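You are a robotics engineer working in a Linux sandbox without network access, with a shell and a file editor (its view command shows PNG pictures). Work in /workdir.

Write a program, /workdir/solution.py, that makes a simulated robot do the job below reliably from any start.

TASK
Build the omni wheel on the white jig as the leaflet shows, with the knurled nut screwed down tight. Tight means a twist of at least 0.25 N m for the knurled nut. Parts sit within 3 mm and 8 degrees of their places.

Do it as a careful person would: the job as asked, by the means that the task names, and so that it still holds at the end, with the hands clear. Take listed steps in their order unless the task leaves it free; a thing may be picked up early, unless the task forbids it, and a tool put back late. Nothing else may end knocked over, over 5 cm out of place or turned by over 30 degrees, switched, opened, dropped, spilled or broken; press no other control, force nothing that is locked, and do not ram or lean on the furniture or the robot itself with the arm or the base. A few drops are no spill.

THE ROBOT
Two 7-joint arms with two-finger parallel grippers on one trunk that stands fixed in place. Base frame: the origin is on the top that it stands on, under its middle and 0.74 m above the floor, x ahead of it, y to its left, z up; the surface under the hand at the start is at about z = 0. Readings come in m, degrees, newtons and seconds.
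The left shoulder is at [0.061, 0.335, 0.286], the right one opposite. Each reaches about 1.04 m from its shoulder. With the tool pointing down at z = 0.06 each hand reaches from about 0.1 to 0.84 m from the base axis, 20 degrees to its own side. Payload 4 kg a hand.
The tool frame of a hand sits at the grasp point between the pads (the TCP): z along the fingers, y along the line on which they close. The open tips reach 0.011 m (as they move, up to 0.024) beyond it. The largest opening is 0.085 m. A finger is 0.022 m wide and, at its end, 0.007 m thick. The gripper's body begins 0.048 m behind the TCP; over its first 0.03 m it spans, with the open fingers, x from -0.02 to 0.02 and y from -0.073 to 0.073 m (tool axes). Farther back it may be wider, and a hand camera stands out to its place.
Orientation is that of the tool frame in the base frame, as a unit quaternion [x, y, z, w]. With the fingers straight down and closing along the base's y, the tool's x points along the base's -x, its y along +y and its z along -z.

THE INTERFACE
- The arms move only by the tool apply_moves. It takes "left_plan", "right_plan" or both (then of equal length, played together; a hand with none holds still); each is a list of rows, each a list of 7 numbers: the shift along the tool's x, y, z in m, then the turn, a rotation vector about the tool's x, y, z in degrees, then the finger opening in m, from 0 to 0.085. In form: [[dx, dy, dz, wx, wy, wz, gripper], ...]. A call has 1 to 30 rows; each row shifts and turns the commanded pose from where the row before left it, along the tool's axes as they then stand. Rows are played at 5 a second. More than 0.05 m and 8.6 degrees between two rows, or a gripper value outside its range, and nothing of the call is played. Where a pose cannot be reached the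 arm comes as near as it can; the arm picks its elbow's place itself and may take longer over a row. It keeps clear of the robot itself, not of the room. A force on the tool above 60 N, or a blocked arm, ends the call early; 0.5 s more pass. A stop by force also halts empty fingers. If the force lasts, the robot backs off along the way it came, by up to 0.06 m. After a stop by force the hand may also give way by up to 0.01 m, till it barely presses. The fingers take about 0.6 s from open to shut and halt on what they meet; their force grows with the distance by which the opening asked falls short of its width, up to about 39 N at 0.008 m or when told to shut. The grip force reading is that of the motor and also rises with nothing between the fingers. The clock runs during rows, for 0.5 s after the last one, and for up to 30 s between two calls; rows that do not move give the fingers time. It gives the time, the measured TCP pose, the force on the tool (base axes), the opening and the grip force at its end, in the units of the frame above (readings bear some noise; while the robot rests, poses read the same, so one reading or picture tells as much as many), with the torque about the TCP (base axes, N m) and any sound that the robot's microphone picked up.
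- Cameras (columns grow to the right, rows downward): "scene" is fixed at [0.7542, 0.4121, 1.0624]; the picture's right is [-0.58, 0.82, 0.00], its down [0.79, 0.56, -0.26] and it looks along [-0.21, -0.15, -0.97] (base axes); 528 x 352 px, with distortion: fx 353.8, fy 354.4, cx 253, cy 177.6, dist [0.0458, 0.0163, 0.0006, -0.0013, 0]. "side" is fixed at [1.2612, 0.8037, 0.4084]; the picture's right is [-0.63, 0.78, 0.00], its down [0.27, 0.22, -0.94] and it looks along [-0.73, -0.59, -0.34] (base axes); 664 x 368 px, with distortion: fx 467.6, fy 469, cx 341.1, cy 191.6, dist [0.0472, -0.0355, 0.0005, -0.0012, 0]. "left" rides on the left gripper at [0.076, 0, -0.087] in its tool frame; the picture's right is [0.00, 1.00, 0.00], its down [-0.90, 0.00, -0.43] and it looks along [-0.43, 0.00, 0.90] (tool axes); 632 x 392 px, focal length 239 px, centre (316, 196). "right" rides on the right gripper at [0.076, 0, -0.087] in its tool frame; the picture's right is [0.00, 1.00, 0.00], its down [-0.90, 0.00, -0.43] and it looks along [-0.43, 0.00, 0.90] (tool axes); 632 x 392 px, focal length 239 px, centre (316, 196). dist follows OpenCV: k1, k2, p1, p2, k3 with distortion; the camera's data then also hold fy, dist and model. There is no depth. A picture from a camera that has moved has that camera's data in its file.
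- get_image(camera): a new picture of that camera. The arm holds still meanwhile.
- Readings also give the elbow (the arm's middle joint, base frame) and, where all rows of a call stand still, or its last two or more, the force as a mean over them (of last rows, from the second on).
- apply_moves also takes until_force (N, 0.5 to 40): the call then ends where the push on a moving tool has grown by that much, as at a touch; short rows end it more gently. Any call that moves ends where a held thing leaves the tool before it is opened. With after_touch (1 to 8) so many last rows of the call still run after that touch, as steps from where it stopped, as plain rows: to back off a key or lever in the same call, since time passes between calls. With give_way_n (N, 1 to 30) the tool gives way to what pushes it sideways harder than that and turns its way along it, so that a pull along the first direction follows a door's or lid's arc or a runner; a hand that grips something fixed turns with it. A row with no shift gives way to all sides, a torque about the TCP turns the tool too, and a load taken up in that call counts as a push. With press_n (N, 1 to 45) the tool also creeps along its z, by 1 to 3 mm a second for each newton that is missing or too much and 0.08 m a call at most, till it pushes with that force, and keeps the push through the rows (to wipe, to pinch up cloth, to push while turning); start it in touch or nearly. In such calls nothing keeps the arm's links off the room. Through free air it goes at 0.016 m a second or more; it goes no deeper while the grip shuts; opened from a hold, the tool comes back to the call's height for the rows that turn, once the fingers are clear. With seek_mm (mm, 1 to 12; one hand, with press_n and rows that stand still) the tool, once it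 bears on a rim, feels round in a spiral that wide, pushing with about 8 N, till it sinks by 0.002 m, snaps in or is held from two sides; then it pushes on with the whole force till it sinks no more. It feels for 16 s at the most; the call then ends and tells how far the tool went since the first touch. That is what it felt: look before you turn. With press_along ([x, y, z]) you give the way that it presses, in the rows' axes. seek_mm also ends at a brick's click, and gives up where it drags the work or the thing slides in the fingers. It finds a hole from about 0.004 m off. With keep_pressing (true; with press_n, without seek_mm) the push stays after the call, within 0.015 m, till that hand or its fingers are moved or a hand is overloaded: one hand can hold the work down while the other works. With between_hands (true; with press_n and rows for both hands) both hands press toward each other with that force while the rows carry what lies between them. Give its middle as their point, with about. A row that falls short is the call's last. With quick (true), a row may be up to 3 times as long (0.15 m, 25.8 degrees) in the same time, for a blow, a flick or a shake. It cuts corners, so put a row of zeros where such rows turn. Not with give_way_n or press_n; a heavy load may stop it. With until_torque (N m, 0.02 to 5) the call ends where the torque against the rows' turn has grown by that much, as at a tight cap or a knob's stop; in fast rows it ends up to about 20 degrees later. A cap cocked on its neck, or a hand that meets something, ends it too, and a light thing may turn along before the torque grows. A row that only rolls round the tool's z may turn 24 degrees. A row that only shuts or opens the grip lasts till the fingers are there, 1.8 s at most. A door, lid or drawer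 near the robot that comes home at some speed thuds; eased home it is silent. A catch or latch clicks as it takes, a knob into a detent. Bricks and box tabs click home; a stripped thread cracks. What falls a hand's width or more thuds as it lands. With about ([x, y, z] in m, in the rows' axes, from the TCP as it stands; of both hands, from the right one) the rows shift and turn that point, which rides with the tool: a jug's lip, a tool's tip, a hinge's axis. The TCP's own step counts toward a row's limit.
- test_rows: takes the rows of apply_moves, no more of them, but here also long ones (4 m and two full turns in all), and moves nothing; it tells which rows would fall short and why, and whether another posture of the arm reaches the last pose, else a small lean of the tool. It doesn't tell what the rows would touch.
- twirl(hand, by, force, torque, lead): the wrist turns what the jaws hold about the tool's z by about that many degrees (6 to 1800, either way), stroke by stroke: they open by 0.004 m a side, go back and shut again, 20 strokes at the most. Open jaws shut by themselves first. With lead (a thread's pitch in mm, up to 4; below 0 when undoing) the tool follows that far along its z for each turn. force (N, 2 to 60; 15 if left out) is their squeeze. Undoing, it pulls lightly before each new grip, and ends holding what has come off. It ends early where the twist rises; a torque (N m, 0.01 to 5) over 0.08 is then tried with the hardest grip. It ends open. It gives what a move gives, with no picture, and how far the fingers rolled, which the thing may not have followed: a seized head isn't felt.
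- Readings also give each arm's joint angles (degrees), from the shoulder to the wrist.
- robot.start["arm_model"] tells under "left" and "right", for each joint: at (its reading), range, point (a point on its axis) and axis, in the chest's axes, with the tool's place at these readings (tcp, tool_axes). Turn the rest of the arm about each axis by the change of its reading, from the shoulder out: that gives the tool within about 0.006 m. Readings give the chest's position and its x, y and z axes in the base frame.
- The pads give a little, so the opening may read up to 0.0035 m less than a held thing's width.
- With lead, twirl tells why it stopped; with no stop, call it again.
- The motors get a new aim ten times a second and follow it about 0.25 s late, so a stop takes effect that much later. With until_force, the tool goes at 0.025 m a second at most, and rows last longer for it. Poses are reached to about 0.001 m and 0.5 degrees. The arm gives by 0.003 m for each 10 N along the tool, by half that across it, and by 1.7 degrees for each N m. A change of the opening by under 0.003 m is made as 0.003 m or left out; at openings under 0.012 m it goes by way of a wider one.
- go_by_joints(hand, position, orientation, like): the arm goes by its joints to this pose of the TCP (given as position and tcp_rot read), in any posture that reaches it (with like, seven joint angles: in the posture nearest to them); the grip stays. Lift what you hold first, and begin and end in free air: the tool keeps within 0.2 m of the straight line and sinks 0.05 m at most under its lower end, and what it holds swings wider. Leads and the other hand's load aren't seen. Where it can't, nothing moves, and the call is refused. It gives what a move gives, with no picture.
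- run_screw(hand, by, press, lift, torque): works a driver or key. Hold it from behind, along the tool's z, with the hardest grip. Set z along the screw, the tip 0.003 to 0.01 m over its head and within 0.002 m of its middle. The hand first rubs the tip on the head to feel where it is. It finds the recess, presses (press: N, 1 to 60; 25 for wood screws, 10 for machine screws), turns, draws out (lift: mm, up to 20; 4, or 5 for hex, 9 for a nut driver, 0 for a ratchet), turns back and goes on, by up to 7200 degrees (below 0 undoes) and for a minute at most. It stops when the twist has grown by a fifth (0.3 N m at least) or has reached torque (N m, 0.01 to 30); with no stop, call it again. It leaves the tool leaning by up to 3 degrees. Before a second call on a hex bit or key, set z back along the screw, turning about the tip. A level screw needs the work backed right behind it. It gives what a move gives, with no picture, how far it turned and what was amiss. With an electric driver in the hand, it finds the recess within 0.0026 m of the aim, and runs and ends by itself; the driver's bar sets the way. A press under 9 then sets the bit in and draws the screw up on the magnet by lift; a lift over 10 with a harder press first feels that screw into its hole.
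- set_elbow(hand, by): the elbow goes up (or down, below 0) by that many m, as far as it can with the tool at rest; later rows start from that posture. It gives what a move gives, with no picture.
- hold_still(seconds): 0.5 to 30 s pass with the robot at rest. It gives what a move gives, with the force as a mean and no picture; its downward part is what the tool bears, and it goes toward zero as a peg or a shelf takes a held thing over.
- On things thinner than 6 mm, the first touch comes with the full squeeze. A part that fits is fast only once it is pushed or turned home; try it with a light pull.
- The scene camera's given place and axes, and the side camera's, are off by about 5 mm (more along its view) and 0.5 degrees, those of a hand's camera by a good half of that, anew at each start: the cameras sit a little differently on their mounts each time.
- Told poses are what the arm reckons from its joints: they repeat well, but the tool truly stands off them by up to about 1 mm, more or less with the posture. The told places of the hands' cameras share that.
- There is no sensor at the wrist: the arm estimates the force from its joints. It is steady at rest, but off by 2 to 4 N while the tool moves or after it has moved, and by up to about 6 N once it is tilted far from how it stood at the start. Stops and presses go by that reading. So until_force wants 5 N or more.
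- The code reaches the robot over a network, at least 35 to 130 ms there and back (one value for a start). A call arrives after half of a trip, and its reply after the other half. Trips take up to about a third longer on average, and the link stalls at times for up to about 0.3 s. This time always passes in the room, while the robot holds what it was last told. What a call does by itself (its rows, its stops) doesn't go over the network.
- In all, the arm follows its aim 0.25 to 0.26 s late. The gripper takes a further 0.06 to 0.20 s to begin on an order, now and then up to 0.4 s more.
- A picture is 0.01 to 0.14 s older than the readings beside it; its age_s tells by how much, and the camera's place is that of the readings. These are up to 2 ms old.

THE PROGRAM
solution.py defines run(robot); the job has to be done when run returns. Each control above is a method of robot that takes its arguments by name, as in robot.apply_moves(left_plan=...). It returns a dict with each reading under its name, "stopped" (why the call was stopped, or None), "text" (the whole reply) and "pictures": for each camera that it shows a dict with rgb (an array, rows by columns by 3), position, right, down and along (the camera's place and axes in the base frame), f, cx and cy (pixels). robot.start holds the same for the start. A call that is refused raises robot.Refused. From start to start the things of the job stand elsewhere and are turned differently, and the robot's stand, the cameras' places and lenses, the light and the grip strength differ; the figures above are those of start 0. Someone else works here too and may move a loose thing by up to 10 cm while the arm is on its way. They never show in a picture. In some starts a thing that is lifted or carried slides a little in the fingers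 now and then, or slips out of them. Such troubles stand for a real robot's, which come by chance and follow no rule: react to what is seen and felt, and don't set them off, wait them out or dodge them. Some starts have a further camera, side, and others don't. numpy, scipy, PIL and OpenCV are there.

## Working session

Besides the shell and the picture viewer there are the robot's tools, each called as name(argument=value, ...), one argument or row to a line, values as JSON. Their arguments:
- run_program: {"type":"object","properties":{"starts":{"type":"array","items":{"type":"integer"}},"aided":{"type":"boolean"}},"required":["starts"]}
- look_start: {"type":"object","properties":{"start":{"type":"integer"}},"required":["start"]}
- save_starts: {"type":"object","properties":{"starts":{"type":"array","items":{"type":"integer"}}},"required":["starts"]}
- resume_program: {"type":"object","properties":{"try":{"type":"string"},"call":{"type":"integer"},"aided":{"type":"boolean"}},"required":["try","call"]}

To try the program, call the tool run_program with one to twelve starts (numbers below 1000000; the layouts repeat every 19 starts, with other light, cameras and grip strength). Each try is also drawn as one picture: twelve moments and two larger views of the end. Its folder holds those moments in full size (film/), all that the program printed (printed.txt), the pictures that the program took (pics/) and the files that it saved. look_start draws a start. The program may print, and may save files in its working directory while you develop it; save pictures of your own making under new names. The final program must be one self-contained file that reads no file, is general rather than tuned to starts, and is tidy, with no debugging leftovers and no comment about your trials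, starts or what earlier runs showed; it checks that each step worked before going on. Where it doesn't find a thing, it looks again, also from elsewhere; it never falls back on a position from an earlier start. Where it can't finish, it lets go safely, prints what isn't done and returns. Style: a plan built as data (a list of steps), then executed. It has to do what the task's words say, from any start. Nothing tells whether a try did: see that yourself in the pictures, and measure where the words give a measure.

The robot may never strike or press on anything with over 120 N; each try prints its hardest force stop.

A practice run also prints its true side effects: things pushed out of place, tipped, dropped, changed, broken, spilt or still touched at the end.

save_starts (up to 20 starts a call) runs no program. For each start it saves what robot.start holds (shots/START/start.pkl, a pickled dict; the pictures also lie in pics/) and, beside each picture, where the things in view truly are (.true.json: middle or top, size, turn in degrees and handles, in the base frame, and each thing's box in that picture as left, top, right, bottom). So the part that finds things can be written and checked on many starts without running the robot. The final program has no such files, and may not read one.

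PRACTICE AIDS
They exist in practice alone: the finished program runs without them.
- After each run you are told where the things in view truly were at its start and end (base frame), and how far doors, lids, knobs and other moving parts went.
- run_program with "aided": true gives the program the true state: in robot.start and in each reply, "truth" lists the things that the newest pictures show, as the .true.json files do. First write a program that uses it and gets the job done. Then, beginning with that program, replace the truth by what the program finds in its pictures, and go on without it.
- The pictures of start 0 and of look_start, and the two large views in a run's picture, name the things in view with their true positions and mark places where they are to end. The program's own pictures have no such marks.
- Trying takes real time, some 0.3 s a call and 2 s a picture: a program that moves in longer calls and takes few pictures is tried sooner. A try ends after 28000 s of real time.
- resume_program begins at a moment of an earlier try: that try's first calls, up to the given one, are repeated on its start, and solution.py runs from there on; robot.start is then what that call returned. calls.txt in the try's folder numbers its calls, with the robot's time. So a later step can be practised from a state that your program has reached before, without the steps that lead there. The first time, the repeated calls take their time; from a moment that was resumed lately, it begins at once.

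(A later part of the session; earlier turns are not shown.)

run_program(
  starts=[2026,2027,2028,2029,2030,2031,2032,2036,2040,2041,2042,2043],
  aided=false,
)

```text
start 2026: the program ran to its end; ended at 783 s after 428 calls; force stops 0; side effects: none; picture: runs/062_start2026/film.png
truly, at the start (base frame, m): hub plate middle [0.607, 0.298, 0.031], turned 103.0 degrees; middle plate middle [0.694, 0.077, 0.013], turned 145.0 degrees; cover plate middle [0.878, 0.244, 0.004], turned 11.0 degrees; thrust washer middle [1.0, 0.28, 0.004], turned -118.0 degrees; wheel roller middle [0.415, 0.259, 0.018], turned 180.0 degrees; wheel roller middle [0.362, 0.259, 0.018], turned 180.0 degrees; wheel roller middle [0.311, 0.259, 0.018], turned 180.0 degrees; wheel roller middle [0.258, 0.259, 0.018], turned 180.0 degrees; wheel roller middle [0.206, 0.259, 0.018], turned 180.0 degrees; wheel roller middle [0.415, 0.175, 0.018], turned 180.0 degrees; wheel roller middle [0.362, 0.175, 0.018], turned 180.0 degrees; wheel roller middle [0.311, 0.175, 0.018], turned 180.0 degrees; wheel roller middle [0.258, 0.175, 0.018], turned 180.0 degrees; wheel roller middle [0.206, 0.175, 0.018], turned 180.0 degrees; knurled nut middle [0.764, 0.219, 0.007], turned -83.0 degrees; leaflet middle [0.466, -0.166, 0.133], turned 172.0 degrees
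truly, at the end (base frame, m): hub plate middle [0.556, 0.2, 0.051], turned 106.0 degrees; middle plate middle [0.555, 0.202, 0.044], turned 178.0 degrees; cover plate middle [0.557, 0.203, 0.06], turned 34.0 degrees; thrust washer middle [0.555, 0.202, 0.068], turned -114.0 degrees; wheel roller middle [0.542, 0.25, 0.028], turned -74.0 degrees; wheel roller middle [0.537, 0.154, 0.028], turned -111.0 degrees; wheel roller middle [0.572, 0.249, 0.053], turned -110.0 degrees; wheel roller middle [0.513, 0.174, 0.053], turned 34.0 degrees; wheel roller middle [0.605, 0.2, 0.053], turned 178.0 degrees; wheel roller middle [0.597, 0.23, 0.028], turned -147.0 degrees; wheel roller middle [0.505, 0.204, 0.028], turned 178.0 degrees; wheel roller middle [0.594, 0.171, 0.028], turned 142.0 degrees; wheel roller middle [0.515, 0.233, 0.053], turned -38.0 degrees; wheel roller middle [0.569, 0.153, 0.053], turned -74.0 degrees; knurled nut middle [0.555, 0.202, 0.079], turned 47.0 degrees; leaflet middle [0.466, -0.166, 0.133], turned 172.0 degrees
The wheel is built and its nut is tight.

start 2027: the program ran to its end; ended at 756 s after 403 calls; force stops 0; side effects: none; picture: runs/062_start2027/film.png
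truly, at the start (base frame, m): hub plate middle [0.559, 0.294, 0.031], turned -67.0 degrees; middle plate middle [0.752, 0.318, 0.013], turned 147.0 degrees; cover plate middle [0.95, 0.169, 0.004], turned -29.0 degrees; thrust washer middle [0.542, 0.12, 0.004], turned 124.0 degrees; wheel roller middle [0.365, 0.259, 0.018], turned 180.0 degrees; wheel roller middle [0.312, 0.259, 0.018], turned 180.0 degrees; wheel roller middle [0.261, 0.259, 0.018], turned 180.0 degrees; wheel roller middle [0.208, 0.259, 0.018], turned 180.0 degrees; wheel roller middle [0.156, 0.259, 0.018], turned 180.0 degrees; wheel roller middle [0.365, 0.175, 0.018], turned 180.0 degrees; wheel roller middle [0.312, 0.175, 0.018], turned 180.0 degrees; wheel roller middle [0.261, 0.175, 0.018], turned 180.0 degrees; wheel roller middle [0.208, 0.175, 0.018], turned 180.0 degrees; wheel roller middle [0.156, 0.175, 0.018], turned 180.0 degrees; knurled nut middle [0.788, -0.059, 0.007], turned 102.0 degrees; leaflet middle [0.494, -0.047, 0.133], turned -173.0 degrees
truly, at the end (base frame, m): hub plate middle [0.504, 0.203, 0.051], turned -39.0 degrees; middle plate middle [0.505, 0.202, 0.044], turned 178.0 degrees; cover plate middle [0.507, 0.201, 0.06], turned -39.0 degrees; thrust washer middle [0.506, 0.202, 0.068], turned 124.0 degrees; wheel roller middle [0.492, 0.251, 0.028], turned -75.0 degrees; wheel roller middle [0.487, 0.155, 0.028], turned -111.0 degrees; wheel roller middle [0.523, 0.249, 0.053], turned -110.0 degrees; wheel roller middle [0.464, 0.174, 0.053], turned 34.0 degrees; wheel roller middle [0.555, 0.2, 0.053], turned 178.0 degrees; wheel roller middle [0.547, 0.23, 0.028], turned -147.0 degrees; wheel roller middle [0.455, 0.204, 0.028], turned 178.0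 degrees; wheel roller middle [0.545, 0.17, 0.028], turned 141.0 degrees; wheel roller middle [0.466, 0.233, 0.053], turned -38.0 degrees; wheel roller middle [0.519, 0.154, 0.053], turned -74.0 degrees; knurled nut middle [0.505, 0.202, 0.079], turned -127.0 degrees; leaflet middle [0.494, -0.047, 0.133], turned -173.0 degrees
The wheel is built and its nut is tight.

start 2028: the program ran to its end; ended at 786 s after 450 calls; force stops 0; side effects: none; picture: runs/062_start2028/film.png
truly, at the start (base frame, m): hub plate middle [0.583, 0.274, 0.031], turned -127.0 degrees; middle plate middle [0.73, 0.038, 0.013], turned -6.0 degrees; cover plate middle [0.788, 0.257, 0.004], turned 63.0 degrees; thrust washer middle [0.951, 0.2, 0.004], turned -111.0 degrees; wheel roller middle [0.365, 0.259, 0.018], turned 180.0 degrees; wheel roller middle [0.312, 0.259, 0.018], turned 180.0 degrees; wheel roller middle [0.261, 0.259, 0.018], turned 180.0 degrees; wheel roller middle [0.208, 0.259, 0.018], turned 180.0 degrees; wheel roller middle [0.156, 0.259, 0.018], turned 180.0 degrees; wheel roller middle [0.365, 0.175, 0.018], turned 180.0 degrees; wheel roller middle [0.312, 0.175, 0.018], turned 180.0 degrees; wheel roller middle [0.261, 0.175, 0.018], turned 180.0 degrees; wheel roller middle [0.208, 0.175, 0.018], turned 180.0 degrees; wheel roller middle [0.156, 0.175, 0.018], turned 180.0 degrees; knurled nut middle [1.01, 0.292, 0.007], turned -164.0 degrees; leaflet middle [0.397, -0.102, 0.133], turned 165.0 degrees
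truly, at the end (base frame, m): hub plate middle [0.506, 0.204, 0.051], turned -110.0 degrees; middle plate middle [0.505, 0.202, 0.044], turned -37.0 degrees; cover plate middle [0.507, 0.203, 0.06], turned 34.0 degrees; thrust washer middle [0.505, 0.202, 0.068], turned -123.0 degrees; wheel roller middle [0.491, 0.251, 0.028], turned -74.0 degrees; wheel roller middle [0.488, 0.155, 0.028], turned -110.0 degrees; wheel roller middle [0.522, 0.249, 0.053], turned -109.0 degrees; wheel roller middle [0.464, 0.173, 0.053], turned 34.0 degrees; wheel roller middle [0.555, 0.2, 0.053], turned 179.0 degrees; wheel roller middle [0.547, 0.23, 0.028], turned -146.0 degrees; wheel roller middle [0.454, 0.204, 0.028], turned 178.0 degrees; wheel roller middle [0.545, 0.171, 0.028], turned 142.0 degrees; wheel roller middle [0.465, 0.233, 0.053], turned -37.0 degrees; wheel roller middle [0.519, 0.154, 0.053], turned -74.0 degrees; knurled nut middle [0.505, 0.202, 0.079], turned -37.0 degrees; leaflet middle [0.397, -0.102, 0.133], turned 165.0 degrees
The wheel is built and its nut is tight.

start 2029: the program ran to its end; ended at 733 s after 402 calls; force stops 0; side effects: none; picture: runs/062_start2029/film.png
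truly, at the start (base frame, m): hub plate middle [0.508, 0.32, 0.031], turned -163.0 degrees; middle plate middle [0.762, 0.135, 0.013], turned 177.0 degrees; cover plate middle [0.753, 0.304, 0.004], turned 44.0 degrees; thrust washer middle [0.85, 0.02, 0.004], turned -128.0 degrees; wheel roller middle [0.365, 0.259, 0.018], turned 180.0 degrees; wheel roller middle [0.312, 0.259, 0.018], turned 180.0 degrees; wheel roller middle [0.261, 0.259, 0.018], turned 180.0 degrees; wheel roller middle [0.208, 0.259, 0.018], turned 180.0 degrees; wheel roller middle [0.156, 0.259, 0.018], turned 180.0 degrees; wheel roller middle [0.365, 0.175, 0.018], turned 180.0 degrees; wheel roller middle [0.312, 0.175, 0.018], turned 180.0 degrees; wheel roller middle [0.261, 0.175, 0.018], turned 180.0 degrees; wheel roller middle [0.208, 0.175, 0.018], turned 180.0 degrees; wheel roller middle [0.156, 0.175, 0.018], turned 180.0 degrees; knurled nut middle [0.443, 0.076, 0.007], turned -56.0 degrees; leaflet middle [0.551, -0.147, 0.133], turned -176.0 degrees
truly, at the end (base frame, m): hub plate middle [0.507, 0.202, 0.051], turned 177.0 degrees; middle plate middle [0.505, 0.202, 0.044], turned 178.0 degrees; cover plate middle [0.507, 0.203, 0.06], turned 34.0 degrees; thrust washer middle [0.506, 0.202, 0.068], turned -124.0 degrees; wheel roller middle [0.492, 0.251, 0.028], turned -74.0 degrees; wheel roller middle [0.487, 0.155, 0.028], turned -111.0 degrees; wheel roller middle [0.523, 0.249, 0.053], turned -110.0 degrees; wheel roller middle [0.463, 0.174, 0.053], turned 34.0 degrees; wheel roller middle [0.556, 0.2, 0.053], turned 178.0 degrees; wheel roller middle [0.547, 0.23, 0.028], turned -147.0 degrees; wheel roller middle [0.455, 0.204, 0.028], turned 177.0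 degrees; wheel roller middle [0.544, 0.171, 0.028], turned 141.0 degrees; wheel roller middle [0.466, 0.233, 0.053], turned -38.0 degrees; wheel roller middle [0.519, 0.153, 0.053], turned -75.0 degrees; knurled nut middle [0.505, 0.202, 0.079], turned 48.0 degrees; leaflet middle [0.551, -0.147, 0.133], turned -176.0 degrees
The wheel is built and its nut is tight.

start 2030: the program ran to its end; ended at 785 s after 427 calls; force stops 0; side effects: none; picture: runs/062_start2030/film.png
truly, at the start (base frame, m): hub plate middle [0.539, 0.308, 0.031], turned -127.0 degrees; middle plate middle [0.548, 0.103, 0.013], turned 9.0 degrees; cover plate middle [0.863, 0.312, 0.004], turned 5.0 degrees; thrust washer middle [0.702, 0.255, 0.004], turned -6.0 degrees; wheel roller middle [0.365, 0.259, 0.018], turned 180.0 degrees; wheel roller middle [0.312, 0.259, 0.018], turned 180.0 degrees; wheel roller middle [0.261, 0.259, 0.018], turned 180.0 degrees; wheel roller middle [0.208, 0.259, 0.018], turned 180.0 degrees; wheel roller middle [0.156, 0.259, 0.018], turned 180.0 degrees; wheel roller middle [0.365, 0.175, 0.018], turned 180.0 degrees; wheel roller middle [0.312, 0.175, 0.018], turned 180.0 degrees; wheel roller middle [0.261, 0.175, 0.018], turned 180.0 degrees; wheel roller middle [0.208, 0.175, 0.018], turned 180.0 degrees; wheel roller middle [0.156, 0.175, 0.018], turned 180.0 degrees; knurled nut middle [0.854, 0.11, 0.007], turned -127.0 degrees; leaflet middle [0.499, -0.145, 0.133], turned -169.0 degrees
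truly, at the end (base frame, m): hub plate middle [0.505, 0.204, 0.051], turned -108.0 degrees; middle plate middle [0.505, 0.202, 0.044], turned 36.0 degrees; cover plate middle [0.506, 0.201, 0.06], turned -37.0 degrees; thrust washer middle [0.505, 0.202, 0.068], turned -1.0 degrees; wheel roller middle [0.49, 0.25, 0.028], turned -72.0 degrees; wheel roller middle [0.489, 0.154, 0.028], turned -108.0 degrees; wheel roller middle [0.521, 0.25, 0.053], turned -109.0 degrees; wheel roller middle [0.464, 0.173, 0.053], turned 36.0 degrees; wheel roller middle [0.555, 0.202, 0.053], turned 180.0 degrees; wheel roller middle [0.546, 0.231, 0.028], turned -144.0 degrees; wheel roller middle [0.455, 0.202, 0.028], turned 180.0 degrees; wheel roller middle [0.546, 0.172, 0.028], turned 144.0 degrees; wheel roller middle [0.464, 0.232, 0.053], turned -36.0 degrees; wheel roller middle [0.52, 0.154, 0.053], turned -72.0 degrees; knurled nut middle [0.505, 0.202, 0.079], turned -13.0 degrees; leaflet middle [0.499, -0.145, 0.133], turned -169.0 degrees
The wheel is built and its nut is tight.

start 2031: the program ran to its end; ended at 760 s after 407 calls; force stops 0; side effects: none; picture: runs/062_start2031/film.png
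truly, at the start (base frame, m): hub plate middle [0.51, 0.078, 0.031], turned 167.0 degrees; middle plate middle [0.701, 0.094, 0.013], turned 0.0 degrees; cover plate middle [0.88, 0.328, 0.004], turned 98.0 degrees; thrust washer middle [0.798, 0.213, 0.004], turned 120.0 degrees; wheel roller middle [0.365, 0.259, 0.018], turned 180.0 degrees; wheel roller middle [0.312, 0.259, 0.018], turned 180.0 degrees; wheel roller middle [0.261, 0.259, 0.018], turned 180.0 degrees; wheel roller middle [0.208, 0.259, 0.018], turned 180.0 degrees; wheel roller middle [0.156, 0.259, 0.018], turned 180.0 degrees; wheel roller middle [0.365, 0.175, 0.018], turned 180.0 degrees; wheel roller middle [0.312, 0.175, 0.018], turned 180.0 degrees; wheel roller middle [0.261, 0.175, 0.018], turned 180.0 degrees; wheel roller middle [0.208, 0.175, 0.018], turned 180.0 degrees; wheel roller middle [0.156, 0.175, 0.018], turned 180.0 degrees; knurled nut middle [0.637, 0.199, 0.007], turned -42.0 degrees; leaflet middle [0.478, -0.129, 0.133], turned -177.0 degrees
truly, at the end (base frame, m): hub plate middle [0.507, 0.202, 0.051], turned -180.0 degrees; middle plate middle [0.505, 0.202, 0.044], turned 36.0 degrees; cover plate middle [0.504, 0.204, 0.06], turned 108.0 degrees; thrust washer middle [0.505, 0.202, 0.068], turned 125.0 degrees; wheel roller middle [0.489, 0.25, 0.028], turned -72.0 degrees; wheel roller middle [0.49, 0.154, 0.028], turned -108.0 degrees; wheel roller middle [0.521, 0.25, 0.053], turned -108.0 degrees; wheel roller middle [0.464, 0.172, 0.053], turned 36.0 degrees; wheel roller middle [0.556, 0.202, 0.053], turned -180.0 degrees; wheel roller middle [0.546, 0.232, 0.028], turned -144.0 degrees; wheel roller middle [0.455, 0.202, 0.028], turned 180.0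 degrees; wheel roller middle [0.546, 0.172, 0.028], turned 144.0 degrees; wheel roller middle [0.464, 0.232, 0.053], turned -36.0 degrees; wheel roller middle [0.521, 0.154, 0.053], turned -72.0 degrees; knurled nut middle [0.505, 0.202, 0.079], turned 89.0 degrees; leaflet middle [0.478, -0.129, 0.133], turned -177.0 degrees
The wheel is built and its nut is tight.

start 2032: the program ran to its end; ended at 792 s after 453 calls; force stops 0; side effects: none; picture: runs/062_start2032/film.png
truly, at the start (base frame, m): hub plate middle [0.657, 0.302, 0.031], turned 22.0 degrees; middle plate middle [0.527, 0.084, 0.013], turned 46.0 degrees; cover plate middle [0.805, 0.108, 0.004], turned -80.0 degrees; thrust washer middle [0.992, 0.121, 0.004], turned 18.0 degrees; wheel roller middle [0.365, 0.259, 0.018], turned 180.0 degrees; wheel roller middle [0.312, 0.259, 0.018], turned 180.0 degrees; wheel roller middle [0.261, 0.259, 0.018], turned 180.0 degrees; wheel roller middle [0.208, 0.259, 0.018], turned 180.0 degrees; wheel roller middle [0.156, 0.259, 0.018], turned 180.0 degrees; wheel roller middle [0.365, 0.175, 0.018], turned 180.0 degrees; wheel roller middle [0.312, 0.175, 0.018], turned 180.0 degrees; wheel roller middle [0.261, 0.175, 0.018], turned 180.0 degrees; wheel roller middle [0.208, 0.175, 0.018], turned 180.0 degrees; wheel roller middle [0.156, 0.175, 0.018], turned 180.0 degrees; knurled nut middle [0.964, 0.247, 0.007], turned 32.0 degrees; leaflet middle [0.436, -0.158, 0.133], turned -178.0 degrees
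truly, at the end (base frame, m): hub plate middle [0.504, 0.201, 0.051], turned 36.0 degrees; middle plate middle [0.505, 0.202, 0.044], turned 108.0 degrees; cover plate middle [0.504, 0.2, 0.06], turned -108.0 degrees; thrust washer middle [0.506, 0.201, 0.068], turned 25.0 degrees; wheel roller middle [0.49, 0.249, 0.028], turned -72.0 degrees; wheel roller middle [0.489, 0.153, 0.028], turned -108.0 degrees; wheel roller middle [0.521, 0.249, 0.053], turned -108.0 degrees; wheel roller middle [0.465, 0.172, 0.053], turned 36.0 degrees; wheel roller middle [0.556, 0.201, 0.053], turned 180.0 degrees; wheel roller middle [0.546, 0.231, 0.028], turned -144.0 degrees; wheel roller middle [0.454, 0.202, 0.028], turned -179.0 degrees; wheel roller middle [0.546, 0.172, 0.028], turned 144.0 degrees; wheel roller middle [0.465, 0.231, 0.053], turned -36.0 degrees; wheel roller middle [0.521, 0.154, 0.053], turned -72.0 degrees; knurled nut middle [0.505, 0.202, 0.079], turned 162.0 degrees; leaflet middle [0.436, -0.158, 0.133], turned -178.0 degrees
The wheel is built and its nut is tight.

start 2036: the program ran to its end; ended at 758 s after 430 calls; force stops 0; side effects: none; picture: runs/062_start2036/film.png
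truly, at the start (base frame, m): hub plate middle [0.237, -0.143, 0.031], turned 112.0 degrees; middle plate middle [0.488, -0.077, 0.013], turned -155.0 degrees; cover plate middle [0.252, -0.309, 0.004], turned -82.0 degrees; thrust washer middle [0.461, -0.293, 0.004], turned 56.0 degrees; wheel roller middle [0.636, -0.259, 0.018], turned 0.0 degrees; wheel roller middle [0.689, -0.259, 0.018], turned 0.0 degrees; wheel roller middle [0.74, -0.259, 0.018], turned 0.0 degrees; wheel roller middle [0.793, -0.259, 0.018], turned 0.0 degrees; wheel roller middle [0.845, -0.259, 0.018], turned 0.0 degrees; wheel roller middle [0.636, -0.175, 0.018], turned 0.0 degrees; wheel roller middle [0.689, -0.175, 0.018], turned 0.0 degrees; wheel roller middle [0.74, -0.175, 0.018], turned 0.0 degrees; wheel roller middle [0.793, -0.175, 0.018], turned 0.0 degrees; wheel roller middle [0.845, -0.175, 0.018], turned 0.0 degrees; knurled nut middle [0.077, -0.169, 0.007], turned -2.0 degrees; leaflet middle [0.514, 0.158, 0.133], turned -1.0 degrees
truly, at the end (base frame, m): hub plate middle [0.497, -0.203, 0.051], turned 142.0 degrees; middle plate middle [0.495, -0.202, 0.044], turned -147.0 degrees; cover plate middle [0.495, -0.203, 0.06], turned -75.0 degrees; thrust washer middle [0.495, -0.201, 0.068], turned 54.0 degrees; wheel roller middle [0.513, -0.155, 0.028], turned -111.0 degrees; wheel roller middle [0.453, -0.23, 0.028], turned -147.0 degrees; wheel roller middle [0.537, -0.174, 0.053], turned 33.0 degrees; wheel roller middle [0.444, -0.199, 0.053], turned -2.0 degrees; wheel roller middle [0.535, -0.233, 0.053], turned 141.0 degrees; wheel roller middle [0.546, -0.204, 0.028], turned -2.0 degrees; wheel roller middle [0.455, -0.17, 0.028], turned 141.0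 degrees; wheel roller middle [0.509, -0.25, 0.028], turned 105.0 degrees; wheel roller middle [0.482, -0.153, 0.053], turned -74.0 degrees; wheel roller middle [0.478, -0.249, 0.053], turned -111.0 degrees; knurled nut middle [0.495, -0.202, 0.079], turned 90.0 degrees; leaflet middle [0.514, 0.158, 0.133], turned -1.0 degrees
The wheel is built and its nut is tight.

start 2040: the program ran to its end; ended at 782 s after 430 calls; force stops 0; side effects: none; picture: runs/062_start2040/film.png
truly, at the start (base frame, m): hub plate middle [0.413, -0.312, 0.031], turned -61.0 degrees; middle plate middle [0.416, -0.117, 0.013], turned 86.0 degrees; cover plate middle [0.006, -0.162, 0.004], turned -140.0 degrees; thrust washer middle [0.215, -0.333, 0.004], turned -114.0 degrees; wheel roller middle [0.636, -0.259, 0.018], turned 0.0 degrees; wheel roller middle [0.689, -0.259, 0.018], turned 0.0 degrees; wheel roller middle [0.74, -0.259, 0.018], turned 0.0 degrees; wheel roller middle [0.793, -0.259, 0.018], turned 0.0 degrees; wheel roller middle [0.845, -0.259, 0.018], turned 0.0 degrees; wheel roller middle [0.636, -0.175, 0.018], turned 0.0 degrees; wheel roller middle [0.689, -0.175, 0.018], turned 0.0 degrees; wheel roller middle [0.74, -0.175, 0.018], turned 0.0 degrees; wheel roller middle [0.793, -0.175, 0.018], turned 0.0 degrees; wheel roller middle [0.845, -0.175, 0.018], turned 0.0 degrees; knurled nut middle [0.16, -0.074, 0.007], turned -54.0 degrees; leaflet middle [0.463, 0.094, 0.133], turned -2.0 degrees
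truly, at the end (base frame, m): hub plate middle [0.495, -0.2, 0.051], turned -71.0 degrees; middle plate middle [0.496, -0.202, 0.044], turned 74.0 degrees; cover plate middle [0.494, -0.201, 0.06], turned 145.0 degrees; thrust washer middle [0.496, -0.202, 0.068], turned -114.0 degrees; wheel roller middle [0.51, -0.154, 0.028], turned -107.0 degrees; wheel roller middle [0.455, -0.232, 0.028], turned -143.0 degrees; wheel roller middle [0.535, -0.171, 0.053], turned 38.0 degrees; wheel roller middle [0.445, -0.203, 0.053], turned 2.0 degrees; wheel roller middle [0.537, -0.23, 0.053], turned 146.0 degrees; wheel roller middle [0.545, -0.201, 0.028], turned 1.0 degrees; wheel roller middle [0.454, -0.173, 0.028], turned 145.0 degrees; wheel roller middle [0.512, -0.249, 0.028], turned 109.0 degrees; wheel roller middle [0.479, -0.155, 0.053], turned -71.0 degrees; wheel roller middle [0.481, -0.25, 0.053], turned -106.0 degrees; knurled nut middle [0.495, -0.202, 0.079], turned 72.0 degrees; leaflet middle [0.463, 0.094, 0.133], turned -2.0 degrees
The wheel is built and its nut is tight.

start 2041: the program ran to its end; ended at 824 s after 450 calls; force stops 0; side effects: none; picture: runs/062_start2041/film.png
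truly, at the start (base frame, m): hub plate middle [0.666, 0.258, 0.031], turned 35.0 degrees; middle plate middle [0.538, 0.073, 0.013], turned 142.0 degrees; cover plate middle [0.913, 0.211, 0.004], turned -101.0 degrees; thrust washer middle [0.818, 0.07, 0.004], turned 13.0 degrees; wheel roller middle [0.365, 0.259, 0.018], turned 180.0 degrees; wheel roller middle [0.312, 0.259, 0.018], turned 180.0 degrees; wheel roller middle [0.261, 0.259, 0.018], turned 180.0 degrees; wheel roller middle [0.208, 0.259, 0.018], turned 180.0 degrees; wheel roller middle [0.156, 0.259, 0.018], turned 180.0 degrees; wheel roller middle [0.365, 0.175, 0.018], turned 180.0 degrees; wheel roller middle [0.312, 0.175, 0.018], turned 180.0 degrees; wheel roller middle [0.261, 0.175, 0.018], turned 180.0 degrees; wheel roller middle [0.208, 0.175, 0.018], turned 180.0 degrees; wheel roller middle [0.156, 0.175, 0.018], turned 180.0 degrees; knurled nut middle [0.721, 0.081, 0.007], turned -114.0 degrees; leaflet middle [0.58, -0.179, 0.133], turned -168.0 degrees
truly, at the end (base frame, m): hub plate middle [0.504, 0.201, 0.051], turned 37.0 degrees; middle plate middle [0.505, 0.202, 0.044], turned -179.0 degrees; cover plate middle [0.504, 0.2, 0.06], turned -107.0 degrees; thrust washer middle [0.505, 0.202, 0.068], turned 20.0 degrees; wheel roller middle [0.489, 0.25, 0.028], turned -71.0 degrees; wheel roller middle [0.491, 0.154, 0.028], turned -107.0 degrees; wheel roller middle [0.52, 0.25, 0.053], turned -107.0 degrees; wheel roller middle [0.465, 0.172, 0.053], turned 37.0 degrees; wheel roller middle [0.555, 0.203, 0.053], turned -179.0 degrees; wheel roller middle [0.545, 0.232, 0.028], turned -143.0 degrees; wheel roller middle [0.454, 0.201, 0.028], turned -179.0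 degrees; wheel roller middle [0.547, 0.173, 0.028], turned 145.0 degrees; wheel roller middle [0.464, 0.231, 0.053], turned -35.0 degrees; wheel roller middle [0.521, 0.155, 0.053], turned -71.0 degrees; knurled nut middle [0.505, 0.202, 0.079], turned 17.0 degrees; leaflet middle [0.58, -0.179, 0.133], turned -168.0 degrees
The wheel is built and its nut is tight.

start 2042: the program ran to its end; ended at 783 s after 429 calls; force stops 0; side effects: none; picture: runs/062_start2042/film.png
truly, at the start (base frame, m): hub plate middle [0.552, 0.298, 0.031], turned 125.0 degrees; middle plate middle [0.554, 0.104, 0.013], turned 144.0 degrees; cover plate middle [0.881, 0.071, 0.004], turned -172.0 degrees; thrust washer middle [0.715, 0.081, 0.004], turned -119.0 degrees; wheel roller middle [0.365, 0.259, 0.018], turned 180.0 degrees; wheel roller middle [0.312, 0.259, 0.018], turned 180.0 degrees; wheel roller middle [0.261, 0.259, 0.018], turned 180.0 degrees; wheel roller middle [0.208, 0.259, 0.018], turned 180.0 degrees; wheel roller middle [0.156, 0.259, 0.018], turned 180.0 degrees; wheel roller middle [0.365, 0.175, 0.018], turned 180.0 degrees; wheel roller middle [0.312, 0.175, 0.018], turned 180.0 degrees; wheel roller middle [0.261, 0.175, 0.018], turned 180.0 degrees; wheel roller middle [0.208, 0.175, 0.018], turned 180.0 degrees; wheel roller middle [0.156, 0.175, 0.018], turned 180.0 degrees; knurled nut middle [0.975, 0.208, 0.007], turned 95.0 degrees; leaflet middle [0.525, -0.152, 0.133], turned -171.0 degrees
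truly, at the end (base frame, m): hub plate middle [0.506, 0.2, 0.051], turned 105.0 degrees; middle plate middle [0.505, 0.202, 0.044], turned 177.0 degrees; cover plate middle [0.503, 0.202, 0.06], turned 177.0 degrees; thrust washer middle [0.505, 0.202, 0.068], turned -116.0 degrees; wheel roller middle [0.492, 0.251, 0.028], turned -75.0 degrees; wheel roller middle [0.487, 0.154, 0.028], turned -111.0 degrees; wheel roller middle [0.523, 0.249, 0.053], turned -111.0 degrees; wheel roller middle [0.463, 0.175, 0.053], turned 33.0 degrees; wheel roller middle [0.556, 0.2, 0.053], turned 177.0 degrees; wheel roller middle [0.547, 0.23, 0.028], turned -146.0 degrees; wheel roller middle [0.455, 0.204, 0.028], turned 177.0 degrees; wheel roller middle [0.545, 0.17, 0.028], turned 142.0 degrees; wheel roller middle [0.466, 0.234, 0.053], turned -39.0 degrees; wheel roller middle [0.519, 0.154, 0.053], turned -75.0 degrees; knurled nut middle [0.505, 0.202, 0.079], turned -149.0 degrees; leaflet middle [0.525, -0.152, 0.133], turned -171.0 degrees
The wheel is built and its nut is tight.

start 2043: the program ran to its end; ended at 786 s after 430 calls; force stops 0; side effects: none; picture: runs/062_start2043/film.png
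truly, at the start (base frame, m): hub plate middle [0.648, 0.272, 0.031], turned -3.0 degrees; middle plate middle [0.53, 0.048, 0.013], turned -137.0 degrees; cover plate middle [0.952, 0.303, 0.004], turned -20.0 degrees; thrust washer middle [0.807, 0.0, 0.004], turned 164.0 degrees; wheel roller middle [0.365, 0.259, 0.018], turned 180.0 degrees; wheel roller middle [0.312, 0.259, 0.018], turned 180.0 degrees; wheel roller middle [0.261, 0.259, 0.018], turned 180.0 degrees; wheel roller middle [0.208, 0.259, 0.018], turned 180.0 degrees; wheel roller middle [0.156, 0.259, 0.018], turned 180.0 degrees; wheel roller middle [0.365, 0.175, 0.018], turned 180.0 degrees; wheel roller middle [0.312, 0.175, 0.018], turned 180.0 degrees; wheel roller middle [0.261, 0.175, 0.018], turned 180.0 degrees; wheel roller middle [0.208, 0.175, 0.018], turned 180.0 degrees; wheel roller middle [0.156, 0.175, 0.018], turned 180.0 degrees; knurled nut middle [0.852, 0.168, 0.007], turned 85.0 degrees; leaflet middle [0.441, -0.175, 0.133], turned 173.0 degrees
truly, at the end (base frame, m): hub plate middle [0.504, 0.203, 0.051], turned -39.0 degrees; middle plate middle [0.505, 0.202, 0.044], turned -111.0 degrees; cover plate middle [0.507, 0.201, 0.06], turned -38.0 degrees; thrust washer middle [0.505, 0.202, 0.068], turned 166.0 degrees; wheel roller middle [0.492, 0.251, 0.028], turned -74.0 degrees; wheel roller middle [0.487, 0.155, 0.028], turned -111.0 degrees; wheel roller middle [0.522, 0.249, 0.053], turned -111.0 degrees; wheel roller middle [0.464, 0.174, 0.053], turned 33.0 degrees; wheel roller middle [0.555, 0.2, 0.053], turned 177.0 degrees; wheel roller middle [0.547, 0.23, 0.028], turned -147.0 degrees; wheel roller middle [0.455, 0.204, 0.028], turned 177.0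 degrees; wheel roller middle [0.544, 0.17, 0.028], turned 141.0 degrees; wheel roller middle [0.466, 0.233, 0.053], turned -39.0 degrees; wheel roller middle [0.518, 0.154, 0.053], turned -75.0 degrees; knurled nut middle [0.505, 0.202, 0.079], turned -161.0 degrees; leaflet middle [0.441, -0.175, 0.133], turned 173.0 degrees
The wheel is built and its nut is tight.
```

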